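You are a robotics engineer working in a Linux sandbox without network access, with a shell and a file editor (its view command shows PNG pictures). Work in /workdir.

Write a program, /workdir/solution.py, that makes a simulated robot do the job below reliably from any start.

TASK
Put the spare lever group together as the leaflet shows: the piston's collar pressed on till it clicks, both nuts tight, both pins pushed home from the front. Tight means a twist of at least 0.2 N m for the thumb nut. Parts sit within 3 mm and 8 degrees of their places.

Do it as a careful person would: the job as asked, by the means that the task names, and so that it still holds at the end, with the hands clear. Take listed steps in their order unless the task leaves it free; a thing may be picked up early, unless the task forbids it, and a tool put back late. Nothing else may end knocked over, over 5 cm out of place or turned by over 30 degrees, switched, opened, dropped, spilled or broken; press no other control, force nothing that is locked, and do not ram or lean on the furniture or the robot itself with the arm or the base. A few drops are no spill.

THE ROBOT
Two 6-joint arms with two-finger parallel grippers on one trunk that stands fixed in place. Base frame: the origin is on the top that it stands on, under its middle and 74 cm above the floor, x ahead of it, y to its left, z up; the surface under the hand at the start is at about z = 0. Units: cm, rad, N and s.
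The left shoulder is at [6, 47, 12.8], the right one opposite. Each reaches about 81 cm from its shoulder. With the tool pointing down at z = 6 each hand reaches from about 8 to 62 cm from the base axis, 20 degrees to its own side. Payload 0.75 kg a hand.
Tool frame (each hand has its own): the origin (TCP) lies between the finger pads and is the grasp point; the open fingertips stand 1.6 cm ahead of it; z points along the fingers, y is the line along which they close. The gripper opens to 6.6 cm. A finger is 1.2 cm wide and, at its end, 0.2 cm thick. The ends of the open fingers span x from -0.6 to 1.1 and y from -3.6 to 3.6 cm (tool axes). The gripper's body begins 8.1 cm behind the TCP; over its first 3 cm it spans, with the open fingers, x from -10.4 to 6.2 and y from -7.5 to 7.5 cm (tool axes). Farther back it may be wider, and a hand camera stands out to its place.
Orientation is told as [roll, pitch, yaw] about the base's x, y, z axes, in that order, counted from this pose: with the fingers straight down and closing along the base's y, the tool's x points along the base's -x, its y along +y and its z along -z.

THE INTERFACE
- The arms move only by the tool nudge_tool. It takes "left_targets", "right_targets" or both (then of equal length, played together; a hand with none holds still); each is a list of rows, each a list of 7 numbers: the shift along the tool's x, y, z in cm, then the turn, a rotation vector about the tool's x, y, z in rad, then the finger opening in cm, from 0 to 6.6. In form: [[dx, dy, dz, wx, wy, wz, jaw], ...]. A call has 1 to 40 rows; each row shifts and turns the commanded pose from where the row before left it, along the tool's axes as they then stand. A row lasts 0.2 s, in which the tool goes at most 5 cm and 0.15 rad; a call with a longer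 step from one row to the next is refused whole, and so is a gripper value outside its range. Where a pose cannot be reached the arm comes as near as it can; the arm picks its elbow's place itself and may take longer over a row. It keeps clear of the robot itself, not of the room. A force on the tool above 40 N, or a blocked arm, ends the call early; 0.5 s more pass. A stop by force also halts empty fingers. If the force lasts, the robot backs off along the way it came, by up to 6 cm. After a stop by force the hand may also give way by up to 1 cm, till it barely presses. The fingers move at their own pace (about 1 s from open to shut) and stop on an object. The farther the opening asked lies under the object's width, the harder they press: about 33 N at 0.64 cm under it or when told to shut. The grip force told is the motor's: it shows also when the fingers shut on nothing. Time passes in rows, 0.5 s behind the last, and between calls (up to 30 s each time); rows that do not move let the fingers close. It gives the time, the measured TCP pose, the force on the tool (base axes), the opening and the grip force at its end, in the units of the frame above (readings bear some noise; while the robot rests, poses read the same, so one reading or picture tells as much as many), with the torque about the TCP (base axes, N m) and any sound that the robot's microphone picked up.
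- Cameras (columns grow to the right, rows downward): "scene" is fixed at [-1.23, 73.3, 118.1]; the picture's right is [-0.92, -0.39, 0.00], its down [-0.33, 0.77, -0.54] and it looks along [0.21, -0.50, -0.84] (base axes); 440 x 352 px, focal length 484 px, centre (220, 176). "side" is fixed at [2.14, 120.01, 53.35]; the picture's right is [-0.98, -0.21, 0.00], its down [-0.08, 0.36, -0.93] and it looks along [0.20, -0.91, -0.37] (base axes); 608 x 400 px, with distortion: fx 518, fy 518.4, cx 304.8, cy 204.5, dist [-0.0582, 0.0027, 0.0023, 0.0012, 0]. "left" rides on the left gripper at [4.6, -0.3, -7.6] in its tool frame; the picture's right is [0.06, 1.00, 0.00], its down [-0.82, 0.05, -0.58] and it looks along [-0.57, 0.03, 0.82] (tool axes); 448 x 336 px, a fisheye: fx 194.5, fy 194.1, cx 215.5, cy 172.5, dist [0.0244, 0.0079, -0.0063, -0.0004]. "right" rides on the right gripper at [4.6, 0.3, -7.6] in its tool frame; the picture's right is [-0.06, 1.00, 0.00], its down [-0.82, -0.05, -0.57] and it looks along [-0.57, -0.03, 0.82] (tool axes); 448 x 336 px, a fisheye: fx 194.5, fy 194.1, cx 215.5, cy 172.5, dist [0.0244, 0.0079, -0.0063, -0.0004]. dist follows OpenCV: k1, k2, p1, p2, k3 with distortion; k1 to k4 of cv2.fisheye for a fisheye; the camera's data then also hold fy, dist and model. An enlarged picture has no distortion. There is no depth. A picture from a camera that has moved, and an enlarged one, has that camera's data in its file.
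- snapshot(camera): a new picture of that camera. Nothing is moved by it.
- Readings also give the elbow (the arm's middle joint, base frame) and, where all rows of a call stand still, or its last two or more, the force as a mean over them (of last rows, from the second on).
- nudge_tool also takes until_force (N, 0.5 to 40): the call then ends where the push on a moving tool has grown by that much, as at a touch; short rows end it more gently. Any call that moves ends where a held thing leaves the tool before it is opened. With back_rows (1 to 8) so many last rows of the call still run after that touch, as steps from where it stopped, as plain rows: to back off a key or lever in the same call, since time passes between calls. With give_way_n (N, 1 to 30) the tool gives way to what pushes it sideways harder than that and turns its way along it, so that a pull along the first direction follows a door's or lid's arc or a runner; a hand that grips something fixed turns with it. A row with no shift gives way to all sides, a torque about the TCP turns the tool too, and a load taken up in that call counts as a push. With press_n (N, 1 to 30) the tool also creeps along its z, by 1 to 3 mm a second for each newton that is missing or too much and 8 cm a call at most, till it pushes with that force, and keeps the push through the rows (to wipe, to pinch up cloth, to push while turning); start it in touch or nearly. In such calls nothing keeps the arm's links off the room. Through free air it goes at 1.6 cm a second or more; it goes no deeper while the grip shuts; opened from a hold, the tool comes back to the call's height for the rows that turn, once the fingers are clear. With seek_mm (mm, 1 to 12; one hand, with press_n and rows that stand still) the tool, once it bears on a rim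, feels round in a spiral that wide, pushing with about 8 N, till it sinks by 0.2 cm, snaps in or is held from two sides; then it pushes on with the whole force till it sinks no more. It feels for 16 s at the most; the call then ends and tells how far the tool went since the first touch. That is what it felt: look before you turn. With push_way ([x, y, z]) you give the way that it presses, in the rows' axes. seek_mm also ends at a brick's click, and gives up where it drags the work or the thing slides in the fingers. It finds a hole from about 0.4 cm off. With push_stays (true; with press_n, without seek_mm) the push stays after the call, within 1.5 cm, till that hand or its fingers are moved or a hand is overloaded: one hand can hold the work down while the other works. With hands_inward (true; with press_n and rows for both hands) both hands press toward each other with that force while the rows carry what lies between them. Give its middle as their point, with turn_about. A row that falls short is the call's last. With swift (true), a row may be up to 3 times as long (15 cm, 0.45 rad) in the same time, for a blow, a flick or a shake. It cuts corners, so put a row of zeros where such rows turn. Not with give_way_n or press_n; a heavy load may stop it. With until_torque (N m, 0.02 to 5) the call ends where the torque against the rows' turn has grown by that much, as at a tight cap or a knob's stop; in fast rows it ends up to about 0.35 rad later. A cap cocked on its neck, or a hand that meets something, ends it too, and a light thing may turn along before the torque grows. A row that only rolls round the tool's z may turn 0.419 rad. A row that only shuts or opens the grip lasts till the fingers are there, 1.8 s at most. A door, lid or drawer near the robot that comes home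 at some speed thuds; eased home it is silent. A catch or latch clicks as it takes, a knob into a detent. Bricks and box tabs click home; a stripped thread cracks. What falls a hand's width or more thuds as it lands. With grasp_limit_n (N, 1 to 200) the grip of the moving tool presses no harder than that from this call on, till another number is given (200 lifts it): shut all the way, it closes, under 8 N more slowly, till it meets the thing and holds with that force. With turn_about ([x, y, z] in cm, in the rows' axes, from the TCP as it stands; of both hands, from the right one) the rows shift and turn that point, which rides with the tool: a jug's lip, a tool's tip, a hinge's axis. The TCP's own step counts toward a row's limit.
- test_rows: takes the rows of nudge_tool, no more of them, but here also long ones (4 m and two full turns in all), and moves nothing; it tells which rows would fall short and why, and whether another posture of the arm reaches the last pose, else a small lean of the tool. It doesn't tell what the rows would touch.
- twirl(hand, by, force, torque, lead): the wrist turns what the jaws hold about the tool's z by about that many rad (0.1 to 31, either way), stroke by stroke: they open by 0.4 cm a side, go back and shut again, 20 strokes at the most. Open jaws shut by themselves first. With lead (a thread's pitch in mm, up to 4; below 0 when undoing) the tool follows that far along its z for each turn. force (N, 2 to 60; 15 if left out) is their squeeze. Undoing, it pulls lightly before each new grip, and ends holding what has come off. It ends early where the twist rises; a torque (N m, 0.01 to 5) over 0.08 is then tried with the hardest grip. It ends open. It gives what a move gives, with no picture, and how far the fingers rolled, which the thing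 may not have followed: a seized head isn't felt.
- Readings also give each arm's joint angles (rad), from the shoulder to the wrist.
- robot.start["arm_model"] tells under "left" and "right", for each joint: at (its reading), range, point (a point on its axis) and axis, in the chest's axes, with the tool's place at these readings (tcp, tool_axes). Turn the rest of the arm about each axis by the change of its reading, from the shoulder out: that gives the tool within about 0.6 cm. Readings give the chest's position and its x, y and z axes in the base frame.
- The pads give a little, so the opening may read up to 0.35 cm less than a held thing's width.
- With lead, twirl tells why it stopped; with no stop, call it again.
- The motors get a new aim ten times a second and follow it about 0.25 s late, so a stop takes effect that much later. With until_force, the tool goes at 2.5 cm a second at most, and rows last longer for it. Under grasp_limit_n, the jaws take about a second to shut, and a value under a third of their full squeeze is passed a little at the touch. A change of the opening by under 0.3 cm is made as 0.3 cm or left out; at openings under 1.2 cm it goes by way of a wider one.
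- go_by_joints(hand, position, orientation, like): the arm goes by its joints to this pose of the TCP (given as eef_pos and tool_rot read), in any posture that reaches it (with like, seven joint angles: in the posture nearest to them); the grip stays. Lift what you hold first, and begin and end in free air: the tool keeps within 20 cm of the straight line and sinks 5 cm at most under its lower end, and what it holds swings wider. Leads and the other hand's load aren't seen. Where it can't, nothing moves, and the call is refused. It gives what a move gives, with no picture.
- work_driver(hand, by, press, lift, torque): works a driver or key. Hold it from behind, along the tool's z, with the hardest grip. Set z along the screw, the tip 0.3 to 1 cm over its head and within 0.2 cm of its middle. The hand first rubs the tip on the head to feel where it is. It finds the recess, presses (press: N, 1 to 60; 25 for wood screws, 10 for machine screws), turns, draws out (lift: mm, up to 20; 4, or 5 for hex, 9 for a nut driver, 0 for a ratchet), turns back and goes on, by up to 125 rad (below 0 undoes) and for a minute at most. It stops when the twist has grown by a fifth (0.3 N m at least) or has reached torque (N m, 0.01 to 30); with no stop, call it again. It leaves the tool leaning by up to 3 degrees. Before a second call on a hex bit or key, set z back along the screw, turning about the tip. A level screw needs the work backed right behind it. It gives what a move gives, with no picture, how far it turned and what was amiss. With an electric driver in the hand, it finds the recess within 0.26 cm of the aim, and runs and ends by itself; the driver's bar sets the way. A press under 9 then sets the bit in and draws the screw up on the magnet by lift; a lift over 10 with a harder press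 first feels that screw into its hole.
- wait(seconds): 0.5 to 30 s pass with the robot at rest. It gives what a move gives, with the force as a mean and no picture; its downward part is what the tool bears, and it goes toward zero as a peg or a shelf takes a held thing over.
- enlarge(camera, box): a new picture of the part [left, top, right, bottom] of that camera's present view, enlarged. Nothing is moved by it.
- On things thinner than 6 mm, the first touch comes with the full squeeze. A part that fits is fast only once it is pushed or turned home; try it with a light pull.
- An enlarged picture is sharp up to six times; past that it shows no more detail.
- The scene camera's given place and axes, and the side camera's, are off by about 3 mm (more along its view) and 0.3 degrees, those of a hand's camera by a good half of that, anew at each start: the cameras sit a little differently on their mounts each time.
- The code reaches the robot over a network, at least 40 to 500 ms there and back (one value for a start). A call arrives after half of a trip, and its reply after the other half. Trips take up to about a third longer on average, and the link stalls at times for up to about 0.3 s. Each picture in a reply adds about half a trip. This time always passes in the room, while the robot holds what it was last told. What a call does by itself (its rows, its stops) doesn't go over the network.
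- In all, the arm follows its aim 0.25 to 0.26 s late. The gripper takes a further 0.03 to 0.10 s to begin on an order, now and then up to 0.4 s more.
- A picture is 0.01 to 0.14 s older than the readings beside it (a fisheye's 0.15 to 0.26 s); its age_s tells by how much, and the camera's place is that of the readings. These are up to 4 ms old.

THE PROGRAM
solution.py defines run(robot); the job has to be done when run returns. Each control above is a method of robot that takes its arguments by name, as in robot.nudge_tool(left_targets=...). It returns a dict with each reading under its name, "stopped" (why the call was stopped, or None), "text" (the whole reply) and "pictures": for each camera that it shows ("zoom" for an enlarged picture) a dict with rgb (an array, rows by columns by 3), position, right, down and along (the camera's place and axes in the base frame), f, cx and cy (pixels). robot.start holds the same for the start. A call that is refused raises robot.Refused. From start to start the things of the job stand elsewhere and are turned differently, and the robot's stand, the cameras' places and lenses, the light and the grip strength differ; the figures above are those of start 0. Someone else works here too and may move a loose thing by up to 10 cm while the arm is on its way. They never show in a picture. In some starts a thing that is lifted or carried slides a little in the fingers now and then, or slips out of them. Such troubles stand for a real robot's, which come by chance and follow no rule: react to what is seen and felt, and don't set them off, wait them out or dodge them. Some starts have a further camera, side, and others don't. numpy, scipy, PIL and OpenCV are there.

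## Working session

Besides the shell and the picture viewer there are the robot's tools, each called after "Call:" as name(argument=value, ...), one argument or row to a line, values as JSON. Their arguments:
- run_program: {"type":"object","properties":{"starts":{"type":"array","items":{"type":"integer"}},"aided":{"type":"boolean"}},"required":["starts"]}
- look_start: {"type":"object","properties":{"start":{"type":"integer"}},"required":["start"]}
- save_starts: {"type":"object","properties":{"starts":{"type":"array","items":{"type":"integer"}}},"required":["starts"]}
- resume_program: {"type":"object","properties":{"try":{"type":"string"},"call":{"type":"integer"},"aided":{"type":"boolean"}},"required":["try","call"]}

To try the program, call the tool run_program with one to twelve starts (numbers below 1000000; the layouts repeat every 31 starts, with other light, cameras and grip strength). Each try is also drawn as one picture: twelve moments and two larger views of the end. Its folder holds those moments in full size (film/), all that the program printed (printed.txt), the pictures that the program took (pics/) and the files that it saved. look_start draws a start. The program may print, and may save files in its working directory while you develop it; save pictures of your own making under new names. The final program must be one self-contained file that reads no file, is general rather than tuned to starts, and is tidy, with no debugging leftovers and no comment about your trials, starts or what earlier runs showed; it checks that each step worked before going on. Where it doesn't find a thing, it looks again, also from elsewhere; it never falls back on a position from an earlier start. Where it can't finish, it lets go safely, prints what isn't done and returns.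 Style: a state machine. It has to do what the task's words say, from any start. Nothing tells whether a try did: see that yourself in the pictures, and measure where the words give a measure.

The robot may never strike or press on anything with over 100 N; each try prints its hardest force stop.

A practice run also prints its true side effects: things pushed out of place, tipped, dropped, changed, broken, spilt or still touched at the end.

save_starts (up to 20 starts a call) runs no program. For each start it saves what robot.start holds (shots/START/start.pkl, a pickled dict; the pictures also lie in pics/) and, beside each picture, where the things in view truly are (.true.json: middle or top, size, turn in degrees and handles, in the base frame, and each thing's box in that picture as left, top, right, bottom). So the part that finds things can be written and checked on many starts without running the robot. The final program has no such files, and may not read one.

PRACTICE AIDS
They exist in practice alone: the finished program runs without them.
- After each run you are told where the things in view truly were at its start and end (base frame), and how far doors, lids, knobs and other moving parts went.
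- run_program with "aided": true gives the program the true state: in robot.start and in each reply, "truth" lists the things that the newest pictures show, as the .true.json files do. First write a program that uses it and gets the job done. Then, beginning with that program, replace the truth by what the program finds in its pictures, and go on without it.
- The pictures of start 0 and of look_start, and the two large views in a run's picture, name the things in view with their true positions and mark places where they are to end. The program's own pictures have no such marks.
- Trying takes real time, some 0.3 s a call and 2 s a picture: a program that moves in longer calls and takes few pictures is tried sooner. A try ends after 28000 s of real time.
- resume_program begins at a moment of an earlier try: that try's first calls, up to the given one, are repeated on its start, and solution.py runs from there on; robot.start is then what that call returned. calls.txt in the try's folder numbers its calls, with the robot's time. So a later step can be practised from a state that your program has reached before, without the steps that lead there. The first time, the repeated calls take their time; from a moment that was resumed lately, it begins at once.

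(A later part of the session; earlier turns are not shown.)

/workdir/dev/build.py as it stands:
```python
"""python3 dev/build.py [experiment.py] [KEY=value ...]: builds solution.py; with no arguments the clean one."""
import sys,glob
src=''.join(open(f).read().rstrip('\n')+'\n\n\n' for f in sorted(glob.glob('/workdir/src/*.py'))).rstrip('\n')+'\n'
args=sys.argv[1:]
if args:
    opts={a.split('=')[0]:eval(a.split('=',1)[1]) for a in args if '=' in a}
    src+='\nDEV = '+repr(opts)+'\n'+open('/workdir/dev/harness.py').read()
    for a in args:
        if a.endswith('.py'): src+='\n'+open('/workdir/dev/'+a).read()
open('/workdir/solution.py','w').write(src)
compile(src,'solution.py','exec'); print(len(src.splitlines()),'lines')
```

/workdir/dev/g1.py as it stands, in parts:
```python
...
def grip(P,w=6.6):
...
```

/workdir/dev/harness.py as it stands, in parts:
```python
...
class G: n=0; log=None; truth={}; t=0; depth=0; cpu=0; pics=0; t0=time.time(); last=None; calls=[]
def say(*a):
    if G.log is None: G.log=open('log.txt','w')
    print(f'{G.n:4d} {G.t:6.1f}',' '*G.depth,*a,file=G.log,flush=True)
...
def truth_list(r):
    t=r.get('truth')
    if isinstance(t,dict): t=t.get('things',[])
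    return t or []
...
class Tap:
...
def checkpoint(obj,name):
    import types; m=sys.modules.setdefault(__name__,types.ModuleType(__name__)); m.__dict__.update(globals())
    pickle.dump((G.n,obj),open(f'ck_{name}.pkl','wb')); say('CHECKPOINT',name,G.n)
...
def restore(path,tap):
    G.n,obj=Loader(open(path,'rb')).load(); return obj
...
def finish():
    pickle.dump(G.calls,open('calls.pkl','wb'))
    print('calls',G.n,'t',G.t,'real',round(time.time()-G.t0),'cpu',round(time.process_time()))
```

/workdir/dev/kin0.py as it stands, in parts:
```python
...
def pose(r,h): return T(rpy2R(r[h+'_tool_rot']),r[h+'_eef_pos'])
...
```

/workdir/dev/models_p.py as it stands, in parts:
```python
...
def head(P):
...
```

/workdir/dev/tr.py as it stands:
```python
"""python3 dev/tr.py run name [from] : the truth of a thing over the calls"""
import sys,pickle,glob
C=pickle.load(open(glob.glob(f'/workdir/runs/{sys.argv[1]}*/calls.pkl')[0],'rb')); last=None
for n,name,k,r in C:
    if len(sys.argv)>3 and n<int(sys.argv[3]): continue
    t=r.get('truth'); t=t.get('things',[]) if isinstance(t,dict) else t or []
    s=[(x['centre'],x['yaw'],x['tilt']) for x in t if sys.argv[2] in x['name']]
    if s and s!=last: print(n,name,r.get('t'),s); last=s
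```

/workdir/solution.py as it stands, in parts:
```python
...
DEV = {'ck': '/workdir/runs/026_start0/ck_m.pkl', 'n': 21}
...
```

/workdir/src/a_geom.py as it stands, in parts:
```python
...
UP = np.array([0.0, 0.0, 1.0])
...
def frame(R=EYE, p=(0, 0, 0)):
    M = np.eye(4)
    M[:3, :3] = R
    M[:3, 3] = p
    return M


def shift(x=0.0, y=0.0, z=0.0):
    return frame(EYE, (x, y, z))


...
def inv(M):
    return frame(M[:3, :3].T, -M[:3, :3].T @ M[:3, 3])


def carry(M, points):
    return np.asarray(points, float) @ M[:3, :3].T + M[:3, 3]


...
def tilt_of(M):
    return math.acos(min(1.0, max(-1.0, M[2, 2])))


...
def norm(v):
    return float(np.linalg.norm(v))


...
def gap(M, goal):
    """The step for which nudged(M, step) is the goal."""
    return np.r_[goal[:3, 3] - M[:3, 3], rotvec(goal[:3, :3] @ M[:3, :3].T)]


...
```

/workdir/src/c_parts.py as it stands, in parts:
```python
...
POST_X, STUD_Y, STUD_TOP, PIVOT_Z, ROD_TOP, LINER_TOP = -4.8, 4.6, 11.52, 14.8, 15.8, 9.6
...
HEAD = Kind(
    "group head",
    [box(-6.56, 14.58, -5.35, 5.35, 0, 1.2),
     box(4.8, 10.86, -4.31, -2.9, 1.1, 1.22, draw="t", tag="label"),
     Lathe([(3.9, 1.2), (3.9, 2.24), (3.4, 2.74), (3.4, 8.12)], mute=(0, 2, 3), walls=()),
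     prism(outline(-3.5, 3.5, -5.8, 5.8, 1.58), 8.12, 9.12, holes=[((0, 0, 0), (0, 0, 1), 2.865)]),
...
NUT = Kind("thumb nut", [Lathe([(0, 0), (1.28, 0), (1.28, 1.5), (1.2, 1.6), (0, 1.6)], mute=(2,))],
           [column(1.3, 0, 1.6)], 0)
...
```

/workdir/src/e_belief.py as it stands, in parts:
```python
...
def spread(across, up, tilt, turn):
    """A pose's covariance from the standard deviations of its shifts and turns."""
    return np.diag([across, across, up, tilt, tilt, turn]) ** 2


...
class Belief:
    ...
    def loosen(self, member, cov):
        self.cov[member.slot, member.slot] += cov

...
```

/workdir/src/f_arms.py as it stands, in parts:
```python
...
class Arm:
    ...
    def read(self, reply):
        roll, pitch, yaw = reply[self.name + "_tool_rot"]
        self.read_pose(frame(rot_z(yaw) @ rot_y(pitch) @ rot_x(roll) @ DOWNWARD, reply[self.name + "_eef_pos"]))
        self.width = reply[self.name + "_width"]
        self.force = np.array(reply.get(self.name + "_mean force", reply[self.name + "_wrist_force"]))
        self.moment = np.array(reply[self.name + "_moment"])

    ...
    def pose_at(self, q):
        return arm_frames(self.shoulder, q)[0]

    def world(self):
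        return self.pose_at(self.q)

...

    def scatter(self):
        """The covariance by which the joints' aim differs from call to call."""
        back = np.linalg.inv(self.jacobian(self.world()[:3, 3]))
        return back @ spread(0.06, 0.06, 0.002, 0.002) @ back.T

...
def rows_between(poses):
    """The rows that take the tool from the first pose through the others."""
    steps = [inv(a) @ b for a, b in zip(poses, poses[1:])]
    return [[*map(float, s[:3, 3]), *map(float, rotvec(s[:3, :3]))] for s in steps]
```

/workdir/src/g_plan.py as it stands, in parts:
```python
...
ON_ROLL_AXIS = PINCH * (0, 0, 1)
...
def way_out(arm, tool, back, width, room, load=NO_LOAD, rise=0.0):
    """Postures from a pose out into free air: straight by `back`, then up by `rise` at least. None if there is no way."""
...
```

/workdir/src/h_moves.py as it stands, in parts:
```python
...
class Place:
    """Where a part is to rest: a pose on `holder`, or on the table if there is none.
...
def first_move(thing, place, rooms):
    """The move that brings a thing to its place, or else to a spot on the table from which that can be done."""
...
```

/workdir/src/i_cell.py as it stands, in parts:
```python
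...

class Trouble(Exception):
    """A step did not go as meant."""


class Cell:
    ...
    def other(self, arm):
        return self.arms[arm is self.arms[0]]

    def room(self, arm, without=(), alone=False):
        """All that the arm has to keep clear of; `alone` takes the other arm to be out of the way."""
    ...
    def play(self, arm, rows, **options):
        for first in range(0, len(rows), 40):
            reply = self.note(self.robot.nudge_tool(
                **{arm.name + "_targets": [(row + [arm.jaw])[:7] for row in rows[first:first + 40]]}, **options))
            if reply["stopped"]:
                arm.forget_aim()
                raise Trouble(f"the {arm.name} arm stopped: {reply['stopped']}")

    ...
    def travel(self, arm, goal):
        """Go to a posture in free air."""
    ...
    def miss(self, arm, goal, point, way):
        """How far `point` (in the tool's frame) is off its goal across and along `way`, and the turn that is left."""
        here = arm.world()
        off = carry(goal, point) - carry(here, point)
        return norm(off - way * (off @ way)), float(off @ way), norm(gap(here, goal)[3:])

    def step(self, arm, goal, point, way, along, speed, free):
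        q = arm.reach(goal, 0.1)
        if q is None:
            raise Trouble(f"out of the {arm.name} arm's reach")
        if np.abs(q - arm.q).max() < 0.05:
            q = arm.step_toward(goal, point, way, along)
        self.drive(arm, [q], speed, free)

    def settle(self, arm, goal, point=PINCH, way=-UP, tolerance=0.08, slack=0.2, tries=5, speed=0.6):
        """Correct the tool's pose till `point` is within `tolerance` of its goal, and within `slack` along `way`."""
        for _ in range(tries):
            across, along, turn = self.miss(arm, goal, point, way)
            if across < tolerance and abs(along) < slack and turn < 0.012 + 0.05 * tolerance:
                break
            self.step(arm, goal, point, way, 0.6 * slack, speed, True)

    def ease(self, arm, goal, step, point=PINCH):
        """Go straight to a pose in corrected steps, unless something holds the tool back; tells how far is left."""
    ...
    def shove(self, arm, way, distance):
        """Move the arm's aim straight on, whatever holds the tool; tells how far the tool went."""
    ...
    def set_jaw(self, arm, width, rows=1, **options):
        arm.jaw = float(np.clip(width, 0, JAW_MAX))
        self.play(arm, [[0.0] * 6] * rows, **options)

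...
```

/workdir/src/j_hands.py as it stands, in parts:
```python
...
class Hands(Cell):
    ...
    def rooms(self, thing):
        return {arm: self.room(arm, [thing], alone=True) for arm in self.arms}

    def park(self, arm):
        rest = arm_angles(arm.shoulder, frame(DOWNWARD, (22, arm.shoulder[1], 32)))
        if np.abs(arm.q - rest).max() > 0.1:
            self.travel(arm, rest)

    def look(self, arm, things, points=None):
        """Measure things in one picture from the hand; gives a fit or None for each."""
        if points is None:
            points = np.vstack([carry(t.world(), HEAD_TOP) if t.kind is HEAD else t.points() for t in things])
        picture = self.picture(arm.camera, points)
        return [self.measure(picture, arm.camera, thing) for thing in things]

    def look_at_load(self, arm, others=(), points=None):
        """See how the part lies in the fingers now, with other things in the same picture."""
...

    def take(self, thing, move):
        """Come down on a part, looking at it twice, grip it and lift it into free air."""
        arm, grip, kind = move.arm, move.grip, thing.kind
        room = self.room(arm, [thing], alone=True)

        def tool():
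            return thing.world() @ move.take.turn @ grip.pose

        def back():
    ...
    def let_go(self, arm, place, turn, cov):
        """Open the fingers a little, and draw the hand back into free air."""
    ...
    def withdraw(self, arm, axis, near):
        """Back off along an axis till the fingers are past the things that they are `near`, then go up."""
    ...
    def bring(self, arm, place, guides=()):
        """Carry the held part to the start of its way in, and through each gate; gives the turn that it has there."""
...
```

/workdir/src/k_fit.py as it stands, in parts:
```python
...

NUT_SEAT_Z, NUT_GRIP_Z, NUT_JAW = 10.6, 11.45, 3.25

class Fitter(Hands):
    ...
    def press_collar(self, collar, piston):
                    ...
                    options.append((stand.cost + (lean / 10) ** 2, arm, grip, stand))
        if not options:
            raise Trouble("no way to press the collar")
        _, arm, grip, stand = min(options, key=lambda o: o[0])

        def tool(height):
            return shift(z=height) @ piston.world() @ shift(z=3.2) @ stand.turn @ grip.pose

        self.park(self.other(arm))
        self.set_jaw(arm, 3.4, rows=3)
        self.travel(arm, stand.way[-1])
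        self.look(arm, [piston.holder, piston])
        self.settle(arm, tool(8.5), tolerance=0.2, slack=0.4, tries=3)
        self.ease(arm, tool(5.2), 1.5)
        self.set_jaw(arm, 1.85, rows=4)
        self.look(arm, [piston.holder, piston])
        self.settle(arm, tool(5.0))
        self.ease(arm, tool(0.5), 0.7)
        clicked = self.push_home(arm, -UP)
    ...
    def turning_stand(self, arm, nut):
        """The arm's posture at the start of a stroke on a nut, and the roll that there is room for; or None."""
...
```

```bash
cd /workdir; python3 - <<'EOF'
p='src/f_arms.py'; s=open(p).read()
s=s.replace('''    def scatter(self):''','''    def rows_to_rest(self):
        """A row that takes the friction's lead out of the aim, so that the joints do not creep on."""
        led, self.aim = self.aim, self.reading.copy()
        return rows_between([self.pose_at(led), self.pose_at(self.aim)])

    def scatter(self):''')
open(p,'w').write(s)
EOF
cat > dev/x5.py <<'EOF'
def nuts(): return [(t['centre'],t['yaw']) for t in truth_list(G.last) if t['name'] in('thumb nut','spare group head') and t['centre'][2]>5]
def run(robot):
    tap=Tap(robot)
    try:
        cell,W,done,turn,arm=restore(DEV['ck'],tap); cell.robot=tap; G.last=robot.start; head=W[HEAD][0]; nut=done[-1]
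        q,span=cell.turning_stand(arm,nut)
        R=arm.pose_at(q)[:3,:3]
        def tool(): return frame(R,carry(head.world(),(*nut.pose[:2,3],NUT_GRIP_Z))-R@ON_ROLL_AXIS)
        def stroke(force,**k):
            n=int(span/0.4)+1; still=[0.0]*6
            rows=arm.rows_to_rest()+[still+[0.0]]+[[0,0,0,0,0,span/n,0.0]]*n+[still+[0.0]]*1+[still+[NUT_JAW]]*2+[[0,0,0,0,0,-span/n,NUT_JAW]]*n+[still]
            cell.play(arm,rows,grasp_limit_n=force,**k)
        for s in range(5):
            m=cell.miss(arm,tool(),ON_ROLL_AXIS,-UP)
            cell.settle(arm,tool(),ON_ROLL_AXIS,tolerance=0.12,slack=0.2,tries=3)
            stroke(6.0)
            print(s,np.round(m,2),round(nut.pose[2,3],2),nuts(),G.t)
        cell.look(arm,[head,nut]); print(nut.pose[2,3])
        checkpoint((cell,W,done,turn,arm),'u')
        cell.settle(arm,tool(),ON_ROLL_AXIS,tolerance=0.12,slack=0.2,tries=3)
        cell.play(arm,arm.rows_to_rest()); cell.set_jaw(arm,0,grasp_limit_n=200); q5=arm.q[5]
        for i in range(17):
            cell.play(arm,[[0,0,0,0,0,.1]]+[[0.]*6]*2); print(i,round(arm.q[5]-q5,2),arm.moment,arm.force.round(0),nuts())
    except Exception:
        say(traceback.format_exc()); print(traceback.format_exc()[-400:])
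    finish()
EOF
python3 dev/build.py x1.py x5.py "ck='/workdir/runs/029_start0/ck_t.pkl'"
```

```text
1855 lines
```

Call:
resume_program(
  try="029_start0",
  call=370,
  aided=true,
)

```text
start 0: the program ran to its end; ended at 608 s after 36 calls; force stops 0; side effects: lg nut0 is still touched; picture: runs/030_start0/film.png
truly, at the start (base frame, cm): spare group head middle [27.0, 6.0, 7.9], turned 89.0 degrees; cylinder liner middle [47.2, 15.1, 3.2], turned 58.0 degrees; piston middle [42.8, 34.7, 6.4], turned -104.0 degrees; piston seal middle [23.0, 31.2, 0.4], turned -112.0 degrees; piston seal middle [28.5, 39.6, 0.4], turned -136.0 degrees; spacer ring middle [39.2, 6.1, 0.4], turned 13.0 degrees; cylinder cover middle [29.2, -18.7, 2.3], turned -63.0 degrees; hand lever middle [42.4, -19.5, 3.9], turned -63.0 degrees; cross pin middle [36.0, -26.0, 3.4], turned -63.0 degrees; cross pin middle [38.2, -30.4, 3.4], turned -63.0 degrees; piston collar middle [34.5, 25.3, 0.8], turned -52.0 degrees; thumb nut middle [26.9, -29.9, 1.6], turned -63.0 degrees; thumb nut middle [31.8, -35.2, 1.6], turned 98.0 degrees; parts board middle [34.3, -23.4, 2.4], turned -63.0 degrees; lever group leaflet middle [64.3, 2.2, 13.3], turned -91.0 degrees; mill crank middle [41.6, 49.2, 16.3], turned -90.0 degrees
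truly, at the end (base frame, cm): spare group head middle [27.1, 5.9, 7.9], turned 88.0 degrees; cylinder liner middle [27.0, 1.9, 6.4], turned 134.0 degrees; piston middle [27.0, 2.0, 9.4], turned -96.0 degrees; cylinder cover middle [27.0, 2.0, 10.4], turned 88.0 degrees; hand lever middle [42.4, -19.5, 3.9], turned -63.0 degrees; thumb nut middle [31.6, 1.8, 11.3], turned 128.0 degrees; thumb nut middle [31.8, -35.2, 1.6], turned 98.0 degrees; mill crank middle [41.6, 49.2, 16.3], turned -90.0 degrees; crank nut middle [41.6, 53.4, 16.3], turned -90.0 degrees; parts board middle [34.3, -23.4, 2.4], turned -63.0 degrees; mill hopper middle [41.6, 53.4, 11.5], turned -90.0 degrees; worn cone burr middle [27.6, 46.4, 2.0], turned -90.0 degrees; ring burr middle [41.6, 53.4, 8.0], turned -90.0 degrees; lever group leaflet middle [64.3, 2.2, 13.3], turned -91.0 degrees; cone burr middle [41.6, 53.4, 8.6], turned -90.0 degrees; scrap tray middle [26.6, 60.4, 1.0], turned -90.0 degrees
0 [0.04 0.16 0.01] 10.69 [([27.1, 5.9, 7.9], 88.0), ([31.6, 1.8, 11.4], 25.0)] 556.0
1 [0.09 0.2  0.01] 10.69 [([27.1, 5.9, 7.9], 88.0), ([31.6, 1.8, 11.4], -67.0)] 561.7
2 [ 0.11 -0.49  0.01] 10.69 [([27.1, 5.9, 7.9], 88.0), ([31.6, 1.8, 11.4], -101.0)] 568.1
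3 [ 0.2  -0.19  0.01] 10.69 [([27.1, 5.9, 7.9], 88.0), ([31.6, 1.8, 11.4], -135.0)] 574.7
4 [ 0.21 -0.01  0.01] 10.69 [([27.1, 5.9, 7.9], 88.0), ([31.6, 1.8, 11.4], -141.0)] 582.2
10.62670860444182
0 0.08 [-0.15 -0.05  0.19] [ 0. -1. -0.] [([27.1, 5.9, 7.9], 88.0), ([31.6, 1.8, 11.4], -146.0)]
1 0.19 [-0.14  0.    0.17] [ 1.  1. -0.] [([27.1, 5.9, 7.9], 88.0), ([31.6, 1.8, 11.4], -152.0)]
2 0.28 [-0.06 -0.1   0.15] [-2. -5. -0.] [([27.1, 5.9, 7.9], 88.0), ([31.6, 1.8, 11.4], -157.0)]
3 0.39 [ 0.24 -0.1   0.11] [ -7. -13.  -4.] [([27.1, 5.9, 7.9], 88.0), ([31.6, 1.8, 11.4], -163.0)]
4 0.48 [-0.17  0.08  0.22] [2. 2. 1.] [([27.1, 5.9, 7.9], 88.0), ([31.6, 1.8, 11.4], -169.0)]
5 0.59 [0.   0.   0.23] [ 1. -0.  0.] [([27.1, 5.9, 7.9], 88.0), ([31.6, 1.8, 11.4], -174.0)]
6 0.68 [-0.24  0.12  0.32] [3. 3. 1.] [([27.1, 5.9, 7.9], 88.0), ([31.6, 1.8, 11.4], -180.0)]
7 0.78 [-0.21  0.06  0.29] [ 7. 12.  8.] [([27.1, 5.9, 7.9], 88.0), ([31.6, 1.8, 11.4], 175.0)]
8 0.89 [-0.25  0.06  0.21] [ 7. 11.  7.] [([27.1, 5.9, 7.9], 88.0), ([31.6, 1.8, 11.4], 168.0)]
9 0.98 [-0.25  0.11  0.23] [ 6. 11.  7.] [([27.1, 5.9, 7.9], 88.0), ([31.6, 1.8, 11.4], 163.0)]
10 1.08 [0.04 0.02 0.29] [2. 1. 0.] [([27.1, 5.9, 7.9], 88.0), ([31.6, 1.8, 11.4], 157.0)]
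11 1.18 [-0.17  0.08  0.39] [5. 7. 3.] [([27.1, 5.9, 7.9], 88.0), ([31.6, 1.8, 11.4], 152.0)]
12 1.27 [-0.11  0.06  0.45] [6. 8. 4.] [([27.1, 5.9, 7.9], 88.0), ([31.6, 1.8, 11.4], 147.0)]
13 1.37 [ 0.08 -0.06  0.45] [4. 6. 4.] [([27.1, 5.9, 7.9], 88.0), ([31.6, 1.8, 11.4], 142.0)]
14 1.47 [ 0.09 -0.15  0.42] [3. 6. 3.] [([27.1, 5.9, 7.9], 88.0), ([31.6, 1.8, 11.3], 136.0)]
15 1.57 [ 0.17 -0.16  0.42] [4. 5. 4.] [([27.1, 5.9, 7.9], 88.0), ([31.6, 1.8, 11.3], 130.0)]
16 1.67 [-0.1   0.07  0.45] [3. 4. 1.] [([27.1, 5.9, 7.9], 88.0), ([31.6, 1.8, 11.3], 128.0)]
calls 406 t 608.3 real 129 cpu 1
```

```bash
cd /workdir; python3 dev/tr.py 030 "cylinder cover" ; python3 dev/tr.py 030 "cylinder liner"; python3 dev/tr.py 030 "piston" | tail -5; ls runs/030_start0/film; head -20 runs/030_start0/log.txt | cut -c1-200
```

```text
371 nudge_tool 556.0 [([26.9, 1.9, 10.1], 88.0, 0)]
376 nudge_tool 568.1 [([26.9, 2.0, 10.1], 88.0, 0)]
379 nudge_tool 574.7 [([26.9, 2.0, 10.2], 88.0, 2)]
383 nudge_tool 582.2 [([26.9, 2.0, 10.2], 89.0, 2)]
390 nudge_tool 588.9 [([27.0, 2.0, 10.2], 89.0, 2)]
391 nudge_tool 590.1 [([27.0, 2.0, 10.2], 88.0, 3)]
393 nudge_tool 592.5 [([27.0, 2.0, 10.3], 88.0, 3)]
395 nudge_tool 594.9 [([27.0, 2.0, 10.3], 88.0, 4)]
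398 nudge_tool 598.6 [([27.0, 2.0, 10.3], 88.0, 5)]
400 nudge_tool 601.0 [([27.0, 2.0, 10.4], 88.0, 5)]
402 nudge_tool 603.5 [([27.0, 2.0, 10.4], 89.0, 5)]
405 nudge_tool 607.1 [([27.0, 2.0, 10.4], 88.0, 6)]
371 nudge_tool 556.0 [([27.0, 1.9, 6.4], 133.0, 0)]
376 nudge_tool 568.1 [([27.0, 1.9, 6.4], 134.0, 0)]
379 nudge_tool 574.7 [([27.0, 1.9, 6.4], 134.0, 1)]
383 nudge_tool 582.2 [([27.0, 1.9, 6.4], 134.0, 0)]
393 nudge_tool 592.5 [([27.0, 1.9, 6.4], 134.0, 1)]
396 nudge_tool 596.1 [([27.0, 1.9, 6.4], 134.0, 0)]
371 nudge_tool 556.0 [([27.0, 1.9, 9.4], -93.0, 0)]
376 nudge_tool 568.1 [([27.0, 1.9, 9.4], -95.0, 0)]
383 nudge_tool 582.2 [([27.0, 1.9, 9.4], -96.0, 0)]
396 nudge_tool 596.1 [([27.0, 2.0, 9.4], -96.0, 0)]
00_424s.png
01_447s.png
02_447s.png
03_471s.png
04_499s.png
05_499s.png
06_527s.png
07_527s.png
08_556s.png
09_586s.png
10_586s.png
11_608s.png
 370    0.0    settled across 0.04 along 0.16 turn 0.7 band [0.14 1.18 0.19 0.14 0.1  0.19]
 371  556.0  . nudge r 16 {'grasp_limit_n': 6.0} pos [31.55  1.4  13.57] F [2.6 5.7 1.6] M [-0.01  0.13  0.04] w 3.19 0.1  
 372  557.0  . nudge r 2  pos [31.6   1.33 13.2 ] F [ -8.1 -14.9  -4.1] M [ 0.16 -0.03 -0.07] w 3.19 0.0  
 372  557.0    settled across 0.02 along -0.17 turn 0.6 band [0.14 1.16 0.19 0.14 0.1  0.19]
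 373  561.7  . nudge r 16 {'grasp_limit_n': 6.0} pos [31.49  1.29 12.88] F [3.5 7.2 0.7] M [-0.14  0.14  0.02] w 3.25 0.1  
 374  562.7  . nudge r 2  pos [31.56  1.36 13.59] F [10.1 16.6  2.8] M [-0.19  0.06 -0.03] w 3.25 0.1  
 375  563.7  . nudge r 2  pos [31.51  1.33 13.35] F [0.9 1.5 1.5] M [-0.04  0.   -0.02] w 3.25 0.0  
 375  563.7    settled across 0.07 along -0.02 turn 0.5 band [0.14 1.13 0.18 0.14 0.11 0.19]
 376  568.1  . nudge r 16 {'grasp_limit_n': 6.0} pos [31.38  1.31 13.18] F [-1.2 -1.1 -1.4] M [ 0.16  0.01 -0.04] w 3.27 0.0  
 377  569.1  . nudge r 2  pos [31.46  1.32 13.24] F [ -5.7 -11.   -2.6] M [ 0.08  0.07 -0.02] w 3.27 0.0  
 378  570.2  . nudge r 2  pos [31.6   1.38 13.24] F [ 8.5 16.4  2.7] M [-0.14  0.16 -0.02] w 3.27 0.0  
 378  570.2    settled across 0.07 along -0.12 turn 0.9 band [0.14 1.13 0.19 0.14 0.1  0.19]
 379  574.7  . nudge r 16 {'grasp_limit_n': 6.0} pos [31.44  1.47 13.36] F [-3.  -5.5 -2.8] M [ 0.17 -0.06 -0.02] w 3.29 0.1  
 380  575.7  . nudge r 2  pos [31.57  1.35 13.42] F [-0.5  0.4  2.2] M [-0.07  0.18 -0.01] w 3.29 0.0  
 381  576.7  . nudge r 2  pos [31.57  1.36 13.43] F [ 8.8 16.6  3.5] M [-0.19  0.05  0.02] w 3.29 0.1  
 382  577.8  . nudge r 2  pos [31.54  1.33 13.39] F [ -6.  -10.5  -2.6] M [ 0.04 -0.09  0.  ] w 3.29 0.0  
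 382  577.8    settled across 0.03 along 0.03 turn 1.2 band [0.14 1.13 0.2  0.14 0.1  0.19]
 383  582.2  . nudge r 16 {'grasp_limit_n': 6.0} pos [31.39  1.35 13.55] F [-4.4 -7.1 -2.9] M [ 0.2  -0.03 -0.01] w 3.23 0.0  
 384  582.2    see group head OK score 0.73 n 328 chi 1.1 off [-0.03 -0.01 -0.02] [ 0.   0.1 -0.1] sd 0.06 err [-0.05 -0.09  0.05] tilt 0.1/0 yaw 88.7/88.0 cpu 0.2
 384  582.2    see thumb nut OK score 0.67 n 89 chi 3.3 off [-0.   -0.07  0.06] [-0.7 -0.1 -0.1] sd 0.05 err [-0.02 -0.09  0.07] tilt 0.1/0 yaw 88.7/-141.0 cpu 0.0
```

View /workdir/runs/030_start0/film.png

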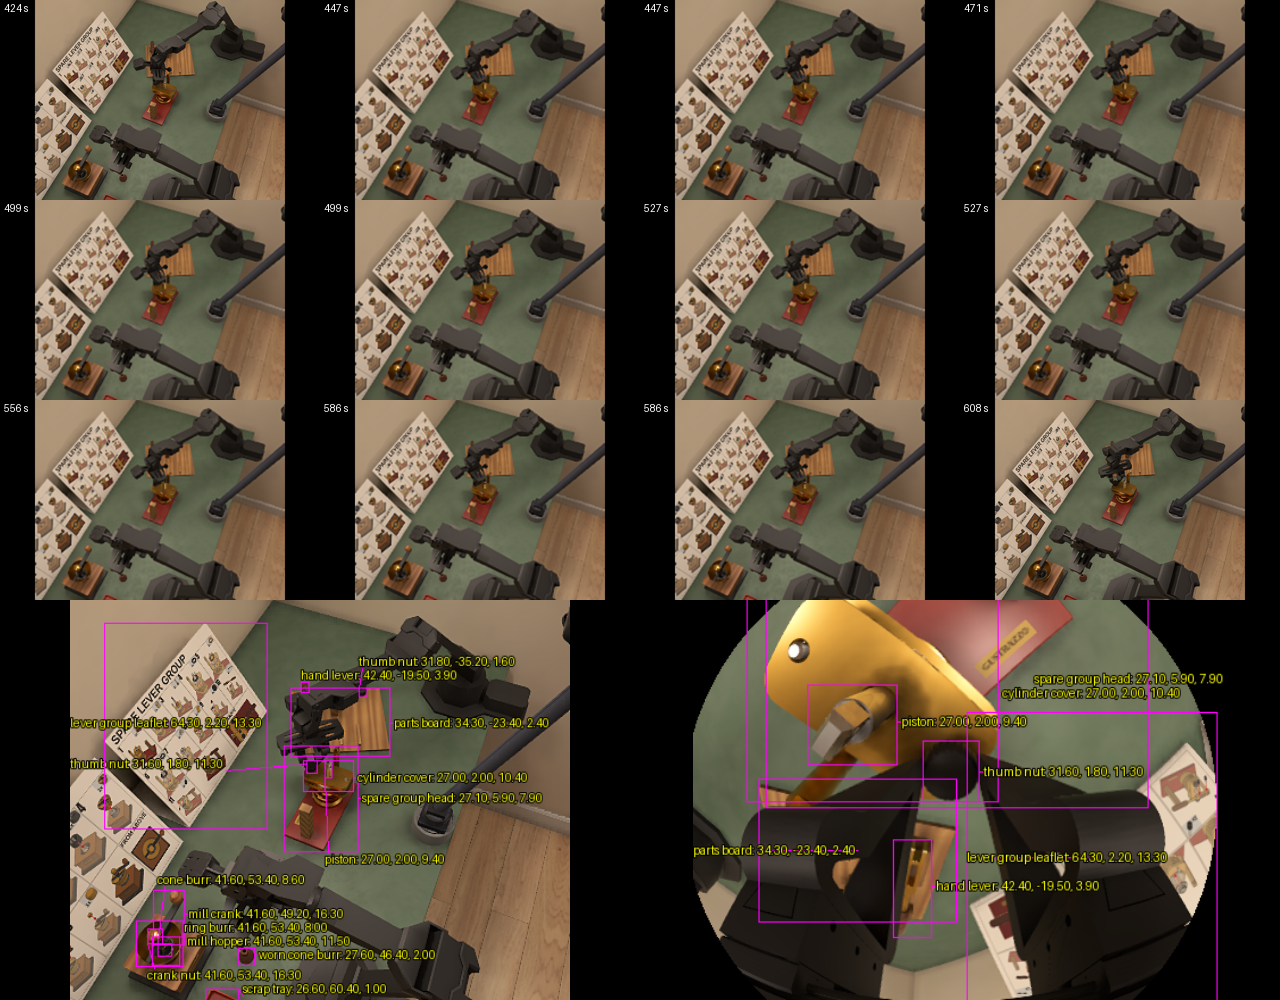

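```bash
cd /workdir; tail -28 runs/026_start0/solution.py; cut -c1-220 runs/026_start0/log.txt | sed -n 18,60p
```

```text
        for i,(kind,place) in list(enumerate(seats(head)))[len(done):DEV.get('steps',99)]:
            thing=W[kind].pop(0)
            put(cell,thing,place,[head]+done[1:2]); done.append(thing)
            if kind is COLLAR: print('click',cell.press_collar(thing,done[1]))
            try: checkpoint((cell,W,done),str(i))
            except Exception as e: say('ck failed',e)
    except Exception:
        say(traceback.format_exc()); print(traceback.format_exc()[-400:])
    finish()

def nuts(): return [(t['centre'],t['yaw'],t['tilt']) for t in truth_list(G.last) if t['name']=='thumb nut' and t['centre'][2]>5]
def run(robot):
    tap=Tap(robot)
    try:
        cell,W,done=restore(DEV['ck'],tap); cell.robot=tap; G.last=robot.start; cell.snapped=False; head=W[HEAD][0]
        done[0].pose[2,3]=3.2
        nut=W[NUT].pop(0); place=Place(head,shift(0,-STUD_Y,10.6),1.6,0.9,[])
        move=first_move(nut,place,cell.rooms(nut)); arm=move.arm; cell.take(nut,move)
        turn=cell.bring(arm,Place(head,shift(0,-STUD_Y,10.6),1.6,1.3,[]),[head,done[6]])
        cell.look_at_load(arm,[head,done[6]])
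        tool=lambda z: place.world(z)@turn@inv(nut.pose)
        cell.settle(arm,tool(1.3),nut.pose[:3,3],tolerance=0.06); print(nuts(),nut.pose[:3,3]); done.append(nut); checkpoint((cell,W,done,turn,arm),'n')
        for i in range(6):
            print(round(cell.shove(arm,-UP,0.25),2),arm.force,nuts())
        checkpoint((cell,W,done,turn,arm),'m')
    except Exception:
        say(traceback.format_exc()); print(traceback.format_exc()[-400:])
    finish()
 297  399.6     settled across 0.03 along 0.00 turn 0.7 band [0.13 0.9  0.3  0.12 0.12 0.17]
 298  400.8   . nudge r 1 {'grasp_limit_n': 200} pos [ 26.56 -30.36   3.09] F [-3.5 -1.5  0.6] M [ 0.15 -0.15 -0.01] w 2.43 32.9  [(1.6, 0), (1.6, 0)]
 299  402.2   . nudge r 4  pos [ 26.49 -30.34   6.32] F [ 0.8  0.6 -5.8] M [ 0.06 -0.14 -0.04] w 2.43 32.9  [(4.9, 0), (1.6, 0)]
 300  402.2     see thumb nut OK score 0.47 n 273 chi 1.4 off [-0.03  0.03  0.13] [-0.7  0.3  0.2] sd 0.14 err [ 0.19  0.07 -0.07] tilt 0.9/0 yaw 41.9/-64.0 cpu 0.2
 300  402.2  bring(right,_,_)
 300  402.2   park(left)
 300  402.2   travel(right,_)
 301  404.7    . nudge r 7  pos [ 26.28 -30.2   17.15] F [ 0.   0.8 -5.2] M [ 0.09 -0.09 -0.01] w 2.43 33.2  [(15.6, 0), (1.6, 0)]
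 302  410.1    . nudge r 23  pos [31.6   0.97 17.33] F [ -6.6 -12.8  -5.6] M [0.2  0.   0.02] w 2.43 33.0  [(15.7, 1), (1.6, 0)]
 303  410.1     see thumb nut OK score 0.69 n 89 chi 0.6 off [-0.01  0.01  0.04] [-0.8  0.1  0. ] sd 0.07 err [-0.06  0.1  -0.23] tilt 0.7/1 yaw 28.7/-77.0 cpu 0.1
 303  410.1     see group head OK score 0.66 n 426 chi 5.6 off [ 0.14 -0.1   0.1 ] [ 0.1 -0.  -0.1] sd 0.14 err [-0.01 -0.15  0.05] tilt 0.1/0 yaw 88.9/89.0 cpu 0.3
 303  410.1     see cover OK score 0.45 n 245 chi 14.7 off [-0.06  0.18 -0.06] [-0.5  0.  -0.3] sd 0.05 err [-0.04 -0.08 -1.05] tilt 0.2/8 yaw 89.1/89.0 cpu 0.1
 304  411.8   . nudge r 2  pos [31.38  1.24 14.01] F [ 8.5 14.5  2.2] M [-0.26  0.02  0.03] w 2.43 33.1  [(12.4, 2), (1.6, 0)]
 305  412.8   . nudge r 2  pos [31.27  1.26 14.58] F [ 2.8  6.5 -1.6] M [ 0.15 -0.17  0.02] w 2.43 33.3  [(13.0, 2), (1.6, 0)]
 305  412.8     settled across 0.07 along -0.22 turn 0.3 band [0.13 1.14 0.32 0.14 0.12 0.18]
 306  412.8    see thumb nut OK score 0.63 n 64 chi 0.2 off [-0.    0.    0.02] [-0.7  0.   0. ] sd 0.08 err [-0.07 -0.04 -0.15] tilt 0.2/2 yaw 28.9/-77.0 cpu 0.1
 306  412.8    see group head OK score 0.68 n 327 chi 1.8 off [ 0.03 -0.06 -0.01] [ 0.   0.  -0.1] sd 0.05 err [-0.01 -0.15  0.05] tilt 0.1/0 yaw 88.9/89.0 cpu 0.1
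 306  412.8    see cover REJECTED score 0.30 n 147 chi 6.1 off [-0.04 -0.02 -0.08] [-0.1 -0.1 -0.3] sd 0.04 err [-0.04 -0.08 -1.04] tilt 0.2/8 yaw 89.1/89.0 cpu 0.1
 307  414.2  . nudge r 2  pos [31.26  1.26 14.62] F [ 5.9 11.5  1.1] M [-0.04 -0.01 -0.03] w 2.43 33.1  [(13.0, 2), (1.6, 0)]
 308  415.3  . nudge r 2  pos [31.26  1.26 14.65] F [ 8.  13.8  3.5] M [-0.22  0.03 -0.06] w 2.43 33.1  [(13.0, 2), (1.6, 0)]
 309  416.3  . nudge r 2  pos [31.23  1.25 14.57] F [ 8.1 15.1  3.2] M [-0.22  0.04 -0.02] w 2.43 33.2  [(13.0, 2), (1.6, 0)]
 309  416.3    settled across 0.06 along 0.09 turn 0.3 band [0.13 1.13 0.34 0.14 0.12 0.18]
 309  416.3  CHECKPOINT n 309
 310  417.9  . nudge r 5  pos [31.2   1.21 14.31] F [ 9.4 14.5  2.8] M [-0.21  0.05 -0.03] w 2.43 32.5  [(12.7, 2), (1.6, 0)]
 311  419.6  . nudge r 5  pos [31.16  1.17 14.08] F [ 8. 14.  2.] M [-0.21  0.    0.  ] w 2.43 32.9  [(12.5, 2), (1.6, 0)]
 312  421.2  . nudge r 5  pos [31.16  1.22 14.1 ] F [ 6.1 11.3  2.8] M [-0.07  0.08  0.02] w 2.43 33.0  [(12.5, 2), (1.6, 0)]
 313  422.8  . nudge r 5  pos [31.17  1.22 14.08] F [ 6.5 11.7  2.5] M [-0.13  0.15  0.02] w 2.43 33.4  [(12.5, 2), (1.6, 0)]
 314  424.4  . nudge r 5  pos [31.24  1.2  13.76] F [ 8.2 13.1  3.1] M [-0.18  0.16  0.  ] w 2.43 33.0  [(12.1, 0), (1.6, 0)]
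 315  426.0  . nudge r 5  pos [31.24  1.2  13.76] F [ 8.1 13.5  4.4] M [-0.25  0.11  0.  ] w 2.43 33.2  [(12.1, 0), (1.6, 0)]
 315  426.0  CHECKPOINT m 315
```

```bash
cd /workdir; cat > dev/x5.py <<'EOF'
def nuts(): return [(t['centre'],t['tilt']) for t in truth_list(G.last) if t['name']=='thumb nut' and t['centre'][2]>5]
def run(robot):
    tap=Tap(robot)
    try:
        cell,W,done,turn,arm=restore(DEV['ck'],tap); cell.robot=tap; G.last=robot.start; head=W[HEAD][0]; nut=done[-1]
        place=Place(head,shift(0,-STUD_Y,10.6),1.6,0.9,[])
        tool=lambda z: place.world(z)@turn@inv(nut.pose)
        for dx,dy in ((0,0),(0,.15),(0,-.15),(.15,0),(-.15,0),(0,.3),(.3,0),(-.3,0),(0,-.45)):
            cell.look_at_load(arm,[head])
            off=shift(*arm.world()[:3,:3]@(dx,dy,0))
            cell.settle(arm,off@tool(1.4),nut.pose[:3,3],tolerance=0.05)
            cell.ease(arm,off@tool(0.7),0.8,nut.pose[:3,3])
            z=lambda: (inv(head.world())@nut.world())[:3,3]-(0,-4.6,0)
            print((dx,dy),z(),nuts(),arm.force.round(0),end=' | ')
            for i in range(2): cell.shove(arm,-UP,0.4); print(z()[2].round(2),nuts()[0][0][2],arm.force.round(0)[2],end=' | ')
            print(nuts())
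            cell.step(arm,tool(1.6),nut.pose[:3,3],UP,.1,.4,True)
    except Exception:
        say(traceback.format_exc()); print(traceback.format_exc()[-400:])
    finish()
EOF
python3 dev/build.py x1.py x5.py "ck='/workdir/runs/026_start0/ck_n.pkl'"
```

```text
1849 lines
```

Call:
resume_program(
  try="026_start0",
  call=309,
  aided=true,
)

```text
start 0: the program ran to its end; ended at 488 s after 64 calls; force stops 0; side effects: none; picture: runs/031_start0/film.png
truly, at the start (base frame, cm): spare group head middle [27.0, 6.0, 7.9], turned 89.0 degrees; cylinder liner middle [47.2, 15.1, 3.2], turned 58.0 degrees; piston middle [42.8, 34.7, 6.4], turned -104.0 degrees; piston seal middle [23.0, 31.2, 0.4], turned -112.0 degrees; piston seal middle [28.5, 39.6, 0.4], turned -136.0 degrees; spacer ring middle [39.2, 6.1, 0.4], turned 13.0 degrees; cylinder cover middle [29.2, -18.7, 2.3], turned -63.0 degrees; hand lever middle [42.4, -19.5, 3.9], turned -63.0 degrees; cross pin middle [36.0, -26.0, 3.4], turned -63.0 degrees; cross pin middle [38.2, -30.4, 3.4], turned -63.0 degrees; piston collar middle [34.5, 25.3, 0.8], turned -52.0 degrees; thumb nut middle [26.9, -29.9, 1.6], turned -63.0 degrees; thumb nut middle [31.8, -35.2, 1.6], turned 98.0 degrees; parts board middle [34.3, -23.4, 2.4], turned -63.0 degrees; lever group leaflet middle [64.3, 2.2, 13.3], turned -91.0 degrees; mill crank middle [41.6, 49.2, 16.3], turned -90.0 degrees
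truly, at the end (base frame, cm): spare group head middle [27.1, 6.0, 7.9], turned 89.0 degrees; cylinder liner middle [27.0, 2.0, 6.4], turned 133.0 degrees; piston middle [27.0, 1.9, 9.4], turned -91.0 degrees; cylinder cover middle [27.0, 1.9, 10.1], turned 89.0 degrees; hand lever middle [42.4, -19.5, 3.9], turned -63.0 degrees; cross pin middle [36.0, -26.0, 3.4], turned -63.0 degrees; cross pin middle [38.2, -30.4, 3.4], turned -63.0 degrees; piston collar middle [27.0, 1.9, 7.2], turned -83.0 degrees; thumb nut middle [31.6, 1.9, 12.1], turned -142.0 degrees; thumb nut middle [31.8, -35.2, 1.6], turned 98.0 degrees; mill crank middle [41.6, 49.2, 16.3], turned -90.0 degrees; crank nut middle [41.6, 53.4, 16.3], turned -90.0 degrees; parts board middle [34.3, -23.4, 2.4], turned -63.0 degrees; mill hopper middle [41.6, 53.4, 11.5], turned -90.0 degrees; worn cone burr middle [27.6, 46.4, 2.0], turned -90.0 degrees; ring burr middle [41.6, 53.4, 8.0], turned -90.0 degrees
(0, 0) [-0.05  0.08 11.39] [([31.4, 1.8, 12.4], 2)] [2. 4. 0.] | 11.2 12.1 2.0 | 11.2 12.1 10.0 | [([31.6, 1.9, 12.1], 0)]
(0, 0.15) [-0.02  0.06 11.27] [([31.6, 1.9, 12.1], 0)] [ 3.  5. 11.] | 11.26 12.1 14.0 | 11.26 12.1 16.0 | [([31.6, 1.9, 12.1], 0)]
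(0, -0.15) [-0.08  0.05 11.38] [([31.5, 1.8, 12.3], 1)] [2. 4. 3.] | 11.21 12.1 14.0 | 11.2 12.1 16.0 | [([31.6, 1.9, 12.1], 0)]
(0.15, 0) [-0.2   0.26 11.08] [([31.6, 1.9, 12.1], 0)] [ 4.  5. 12.] | 11.08 12.1 14.0 | 11.07 12.1 16.0 | [([31.6, 1.9, 12.1], 0)]
(-0.15, 0) [-0.07  0.07 11.22] [([31.6, 1.9, 12.1], 0)] [-4. -7.  7.] | 11.22 12.1 15.0 | 11.21 12.1 17.0 | [([31.6, 1.9, 12.1], 0)]
(0, 0.3) [ 0.3   0.17 11.47] [([31.4, 2.2, 12.4], 1)] [ 5. 10. 15.] | 11.48 12.4 16.0 | 11.47 12.4 18.0 | [([31.5, 2.3, 12.4], 1)]
(0.3, 0) [-0.16  0.28 11.33] [([31.3, 1.7, 12.4], 4)] [ 2.  3. 11.] | ~^^^^^^^^^^^^^
  File "solution.py", line 1368, in shove
    self.play(arm, rows + [[0.0] * 6] * 3)
    ~~~~~~~~~^^^^^^^^^^^^^^^^^^^^^^^^^^^^^
  File "solution.py", line 1303, in play
    raise Trouble(f"the {arm.name} arm stopped: {reply['stopped']}")
<run_path>.Trouble: the right arm stopped: stopped in row 5 (right hand): the held thing left the tool; the commanded pose is now the measured one

calls 373 t 487.5 real 86 cpu 3
```

```bash
cd /workdir; python3 - <<'EOF'
p='src/k_fit.py'; s=open(p).read()
s+='''
    def start_nut(self, arm, place, turn):
        """Press the held nut onto its stud till it is seen to sit on the thread."""
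        nut, head = arm.held, place.holder

        def tool(distance):
            return place.world(distance) @ turn @ inv(nut.pose)

        for _ in range(5):
            self.look_at_load(arm, [head])
            self.settle(arm, tool(0.7), nut.pose[:3, 3], tolerance=0.06)
            self.ease(arm, tool(0.0), 0.8, nut.pose[:3, 3])
            for _ in range(2):
                self.shove(arm, -UP, 0.4)
            self.play(arm, arm.rows_to_rest())
            self.belief.loosen(nut, np.diag([0.1, 0.01, 0.1, 0.004, 0.04, 0.004]) ** 2)
            self.look_at_load(arm, [head])
            off = gap(place.world(), nut.world())[:3]
            if norm(off[:2]) < 0.2 and off[2] < 0.17:
                return
            self.step(arm, tool(0.9), nut.pose[:3, 3], UP, 0.1, 0.4, True)
        raise Trouble("the thumb nut does not start on its stud")

    def turn_nut(self, nut, tight):
        """Run a nut down with light strokes and, if it is to be `tight`, pull it up with the hardest grip."""
        head = nut.holder
        stands = [(arm, *stand) for arm in self.arms for stand in [self.turning_stand(arm, nut)] if stand]
        if not stands:
            raise Trouble("no room to turn the thumb nut")
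        arm, q, span = max(stands, key=lambda s: s[2] + 4 * tilt_of(s[0].pose_at(s[1])))
        held_as = inv(head.world())[:3, :3] @ arm.pose_at(q)[:3, :3]

        def tool(height=0.0):
            ends = (*nut.pose[:2, 3], max(NUT_GRIP_Z, nut.pose[2, 3] + 0.45) + height)
            return head.world() @ frame(held_as, ends - held_as @ ON_ROLL_AXIS)

        def watch():
            self.belief.loosen(head, spread(0.1, 0, 0, 0.01))
            self.belief.loosen(nut, spread(0, 0.15, 0, 0))
            if not all(self.look(arm, [head, nut])):
                raise Trouble("the thumb nut is not seen on its stud")

        self.park(self.other(arm))
        self.set_jaw(arm, NUT_JAW, rows=2)
        self.come_over(arm, tool(), 1.8, [nut])
        watch()
        self.settle(arm, tool(1.8), ON_ROLL_AXIS, tolerance=0.12, slack=0.4)
        if self.ease(arm, tool(), 0.9, ON_ROLL_AXIS) > 0.4:
            raise Trouble("the fingers met something beside the thumb nut")
        count = int(span / 0.4) + 1
        forth, back = ([[0.0] * 5 + [way * span / count]] * count for way in (1, -1))
        stalls = 0
        while nut.pose[2, 3] > NUT_SEAT_Z + 0.09 and stalls < 3:
            before = nut.pose[2, 3]
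            strokes = int(np.clip((before - NUT_SEAT_Z - 0.04) / NUT_PITCH * 2 * math.pi / span, 1, 7 / span))
            for _ in range(strokes):
                self.settle(arm, tool(), ON_ROLL_AXIS, tolerance=0.14, slack=0.25, tries=3)
                shut = [row + [0.0] for row in [STILL, *forth, STILL]]
                self.play(arm, arm.rows_to_rest() + shut + [STILL] * 2 + back + [STILL], grasp_limit_n=6.0 + 5 * stalls)
            watch()
            stalls += before - nut.pose[2, 3] < 0.3 * strokes * span / (2 * math.pi) * NUT_PITCH
        done = not tight
        for _ in range(int(16 / span) * tight):
            self.settle(arm, tool(), ON_ROLL_AXIS, tolerance=0.12, slack=0.2, tries=3)
            self.play(arm, arm.rows_to_rest())
            self.set_jaw(arm, 0.0, grasp_limit_n=200)
            rolled, twists = 0.0, []
            while rolled < span - 0.1 and not done:
                self.play(arm, [[0.0] * 5 + [0.1]] * 2 + [STILL] * 2)
                rolled += 0.2
                twists.append(-float(arm.moment @ arm.world()[:3, 2]))
                done = min(twists[-2:]) > TIGHT_NM and len(twists) > 1
            say('TWISTS', np.array(twists))
            self.play(arm, arm.rows_to_rest())
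            self.set_jaw(arm, NUT_JAW, rows=3)
            if done:
                break
            self.play(arm, [[0.0] * 5 + [-rolled / count]] * count + [STILL])
        self.withdraw(arm, UP, [nut])
        return done
'''
s=s.replace("NUT_SEAT_Z, NUT_GRIP_Z, NUT_JAW = 10.6, 11.45, 3.25","NUT_SEAT_Z, NUT_GRIP_Z, NUT_JAW, NUT_PITCH, TIGHT_NM = 10.6, 11.4, 3.25, 0.125, 0.42")
s=s.replace('''        self.park(self.other(arm))
        self.set_jaw(arm, 3.4, rows=3)
        self.travel(arm, stand.way[-1])''','''        self.park(self.other(arm))
        self.set_jaw(arm, 3.4, rows=3)
        self.travel(arm, stand.way[-1])''')
open(p,'w').write(s)
p='src/j_hands.py'; s=open(p).read()
s=s.replace('''    def take(self, thing, move):''','''    def come_over(self, arm, tool, height, near):
        """Bring the empty hand to stand over a pose, in free air."""
        way = way_out(arm, tool, UP * height, arm.jaw, self.room(arm, near))
        if way is None:
            raise Trouble(f"no way for the {arm.name} hand to the {near[0].kind.name}")
        self.travel(arm, way[-1])

    def take(self, thing, move):''')
open(p,'w').write(s)
p='src/i_cell.py'; s=open(p).read()
s=s.replace("[[0.0] * 6]","[STILL]").replace('''class Trouble(Exception):''','''STILL = [0.0] * 6


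class Trouble(Exception):''')
open(p,'w').write(s)
EOF
cat > dev/x5.py <<'EOF'
def nuts(): return [(t['centre'],t['yaw'],t['tilt']) for t in truth_list(G.last) if t['name'] in ('thumb nut','cylinder cover') and t['centre'][2]>5]
def run(robot):
    tap=Tap(robot)
    try:
        cell,W,done,turn,arm=restore(DEV['ck'],tap); cell.robot=tap; G.last=robot.start; head=W[HEAD][0]; a=done[-1]
        cell.withdraw(arm,UP,[a])
        b=W[NUT].pop(0); place=Place(head,shift(0,STUD_Y,11.3),1.2,0.7)
        move=first_move(b,place,cell.rooms(b)); arm=move.arm; cell.take(b,move)
        turn=cell.bring(arm,place,[head]); cell.start_nut(arm,place,turn); print(nuts())
        cell.let_go(arm,place,turn,spread(.02,.05,.003,.003)); done.append(b)
        cell.turn_nut(b,False); print(nuts())
        checkpoint((cell,W,done),'v')
        print(cell.turn_nut(b,True),nuts()); print(cell.turn_nut(a,True),nuts()); print(cell.turn_nut(b,True),nuts())
        checkpoint((cell,W,done),'w')
    except Exception:
        say(traceback.format_exc()); print(traceback.format_exc()[-400:])
    finish()
EOF
python3 dev/build.py x1.py x5.py "ck='/workdir/runs/029_start0/ck_t.pkl'" "watch=('thumb nut',)"
```

```text
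1936 lines
```

Call:
resume_program(
  try="029_start0",
  call=370,
  aided=true,
)

```text
start 0: the program ran to its end; ended at 562 s after 7 calls; force stops 0; side effects: none; picture: runs/032_start0/film.png
truly, at the start (base frame, cm): spare group head middle [27.0, 6.0, 7.9], turned 89.0 degrees; cylinder liner middle [47.2, 15.1, 3.2], turned 58.0 degrees; piston middle [42.8, 34.7, 6.4], turned -104.0 degrees; piston seal middle [23.0, 31.2, 0.4], turned -112.0 degrees; piston seal middle [28.5, 39.6, 0.4], turned -136.0 degrees; spacer ring middle [39.2, 6.1, 0.4], turned 13.0 degrees; cylinder cover middle [29.2, -18.7, 2.3], turned -63.0 degrees; hand lever middle [42.4, -19.5, 3.9], turned -63.0 degrees; cross pin middle [36.0, -26.0, 3.4], turned -63.0 degrees; cross pin middle [38.2, -30.4, 3.4], turned -63.0 degrees; piston collar middle [34.5, 25.3, 0.8], turned -52.0 degrees; thumb nut middle [26.9, -29.9, 1.6], turned -63.0 degrees; thumb nut middle [31.8, -35.2, 1.6], turned 98.0 degrees; parts board middle [34.3, -23.4, 2.4], turned -63.0 degrees; lever group leaflet middle [64.3, 2.2, 13.3], turned -91.0 degrees; mill crank middle [41.6, 49.2, 16.3], turned -90.0 degrees
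truly, at the end (base frame, cm): spare group head middle [27.1, 5.9, 7.9], turned 88.0 degrees; cylinder liner middle [27.0, 1.9, 6.4], turned 133.0 degrees; piston middle [27.0, 1.9, 9.4], turned -93.0 degrees; cylinder cover middle [26.9, 1.9, 10.1], turned 88.0 degrees; hand lever middle [42.4, -19.5, 3.9], turned -63.0 degrees; cross pin middle [36.0, -26.0, 3.4], turned -63.0 degrees; cross pin middle [38.2, -30.4, 3.4], turned -63.0 degrees; thumb nut middle [31.6, 1.8, 11.5], turned 117.0 degrees; thumb nut middle [31.8, -35.2, 1.6], turned 98.0 degrees; parts board middle [34.3, -23.4, 2.4], turned -63.0 degrees; mill crank middle [41.6, 49.2, 16.3], turned -90.0 degrees; crank nut middle [41.6, 53.4, 16.3], turned -90.0 degrees; mill hopper middle [41.6, 53.4, 11.5], turned -90.0 degrees; worn cone burr middle [27.6, 46.4, 2.0], turned -90.0 degrees; ring burr middle [41.6, 53.4, 8.0], turned -90.0 degrees; cone burr middle [41.6, 53.4, 8.6], turned -90.0 degrees
 run
    move=first_move(b,place,cell.rooms(b)); arm=move.arm; cell.take(b,move)
                                                          ~~~~~~~~~^^^^^^^^
  File "solution.py", line 1797, in g
    try: r=f(self,*a,**k)
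           ~^^^^^^^^^^^^^
  File "solution.py", line 1502, in take
    raise Trouble(f"the {kind.name} is not where it was")
<run_path>.Trouble: the thumb nut is not where it was

calls 377 t 561.6 real 8 cpu 1
```

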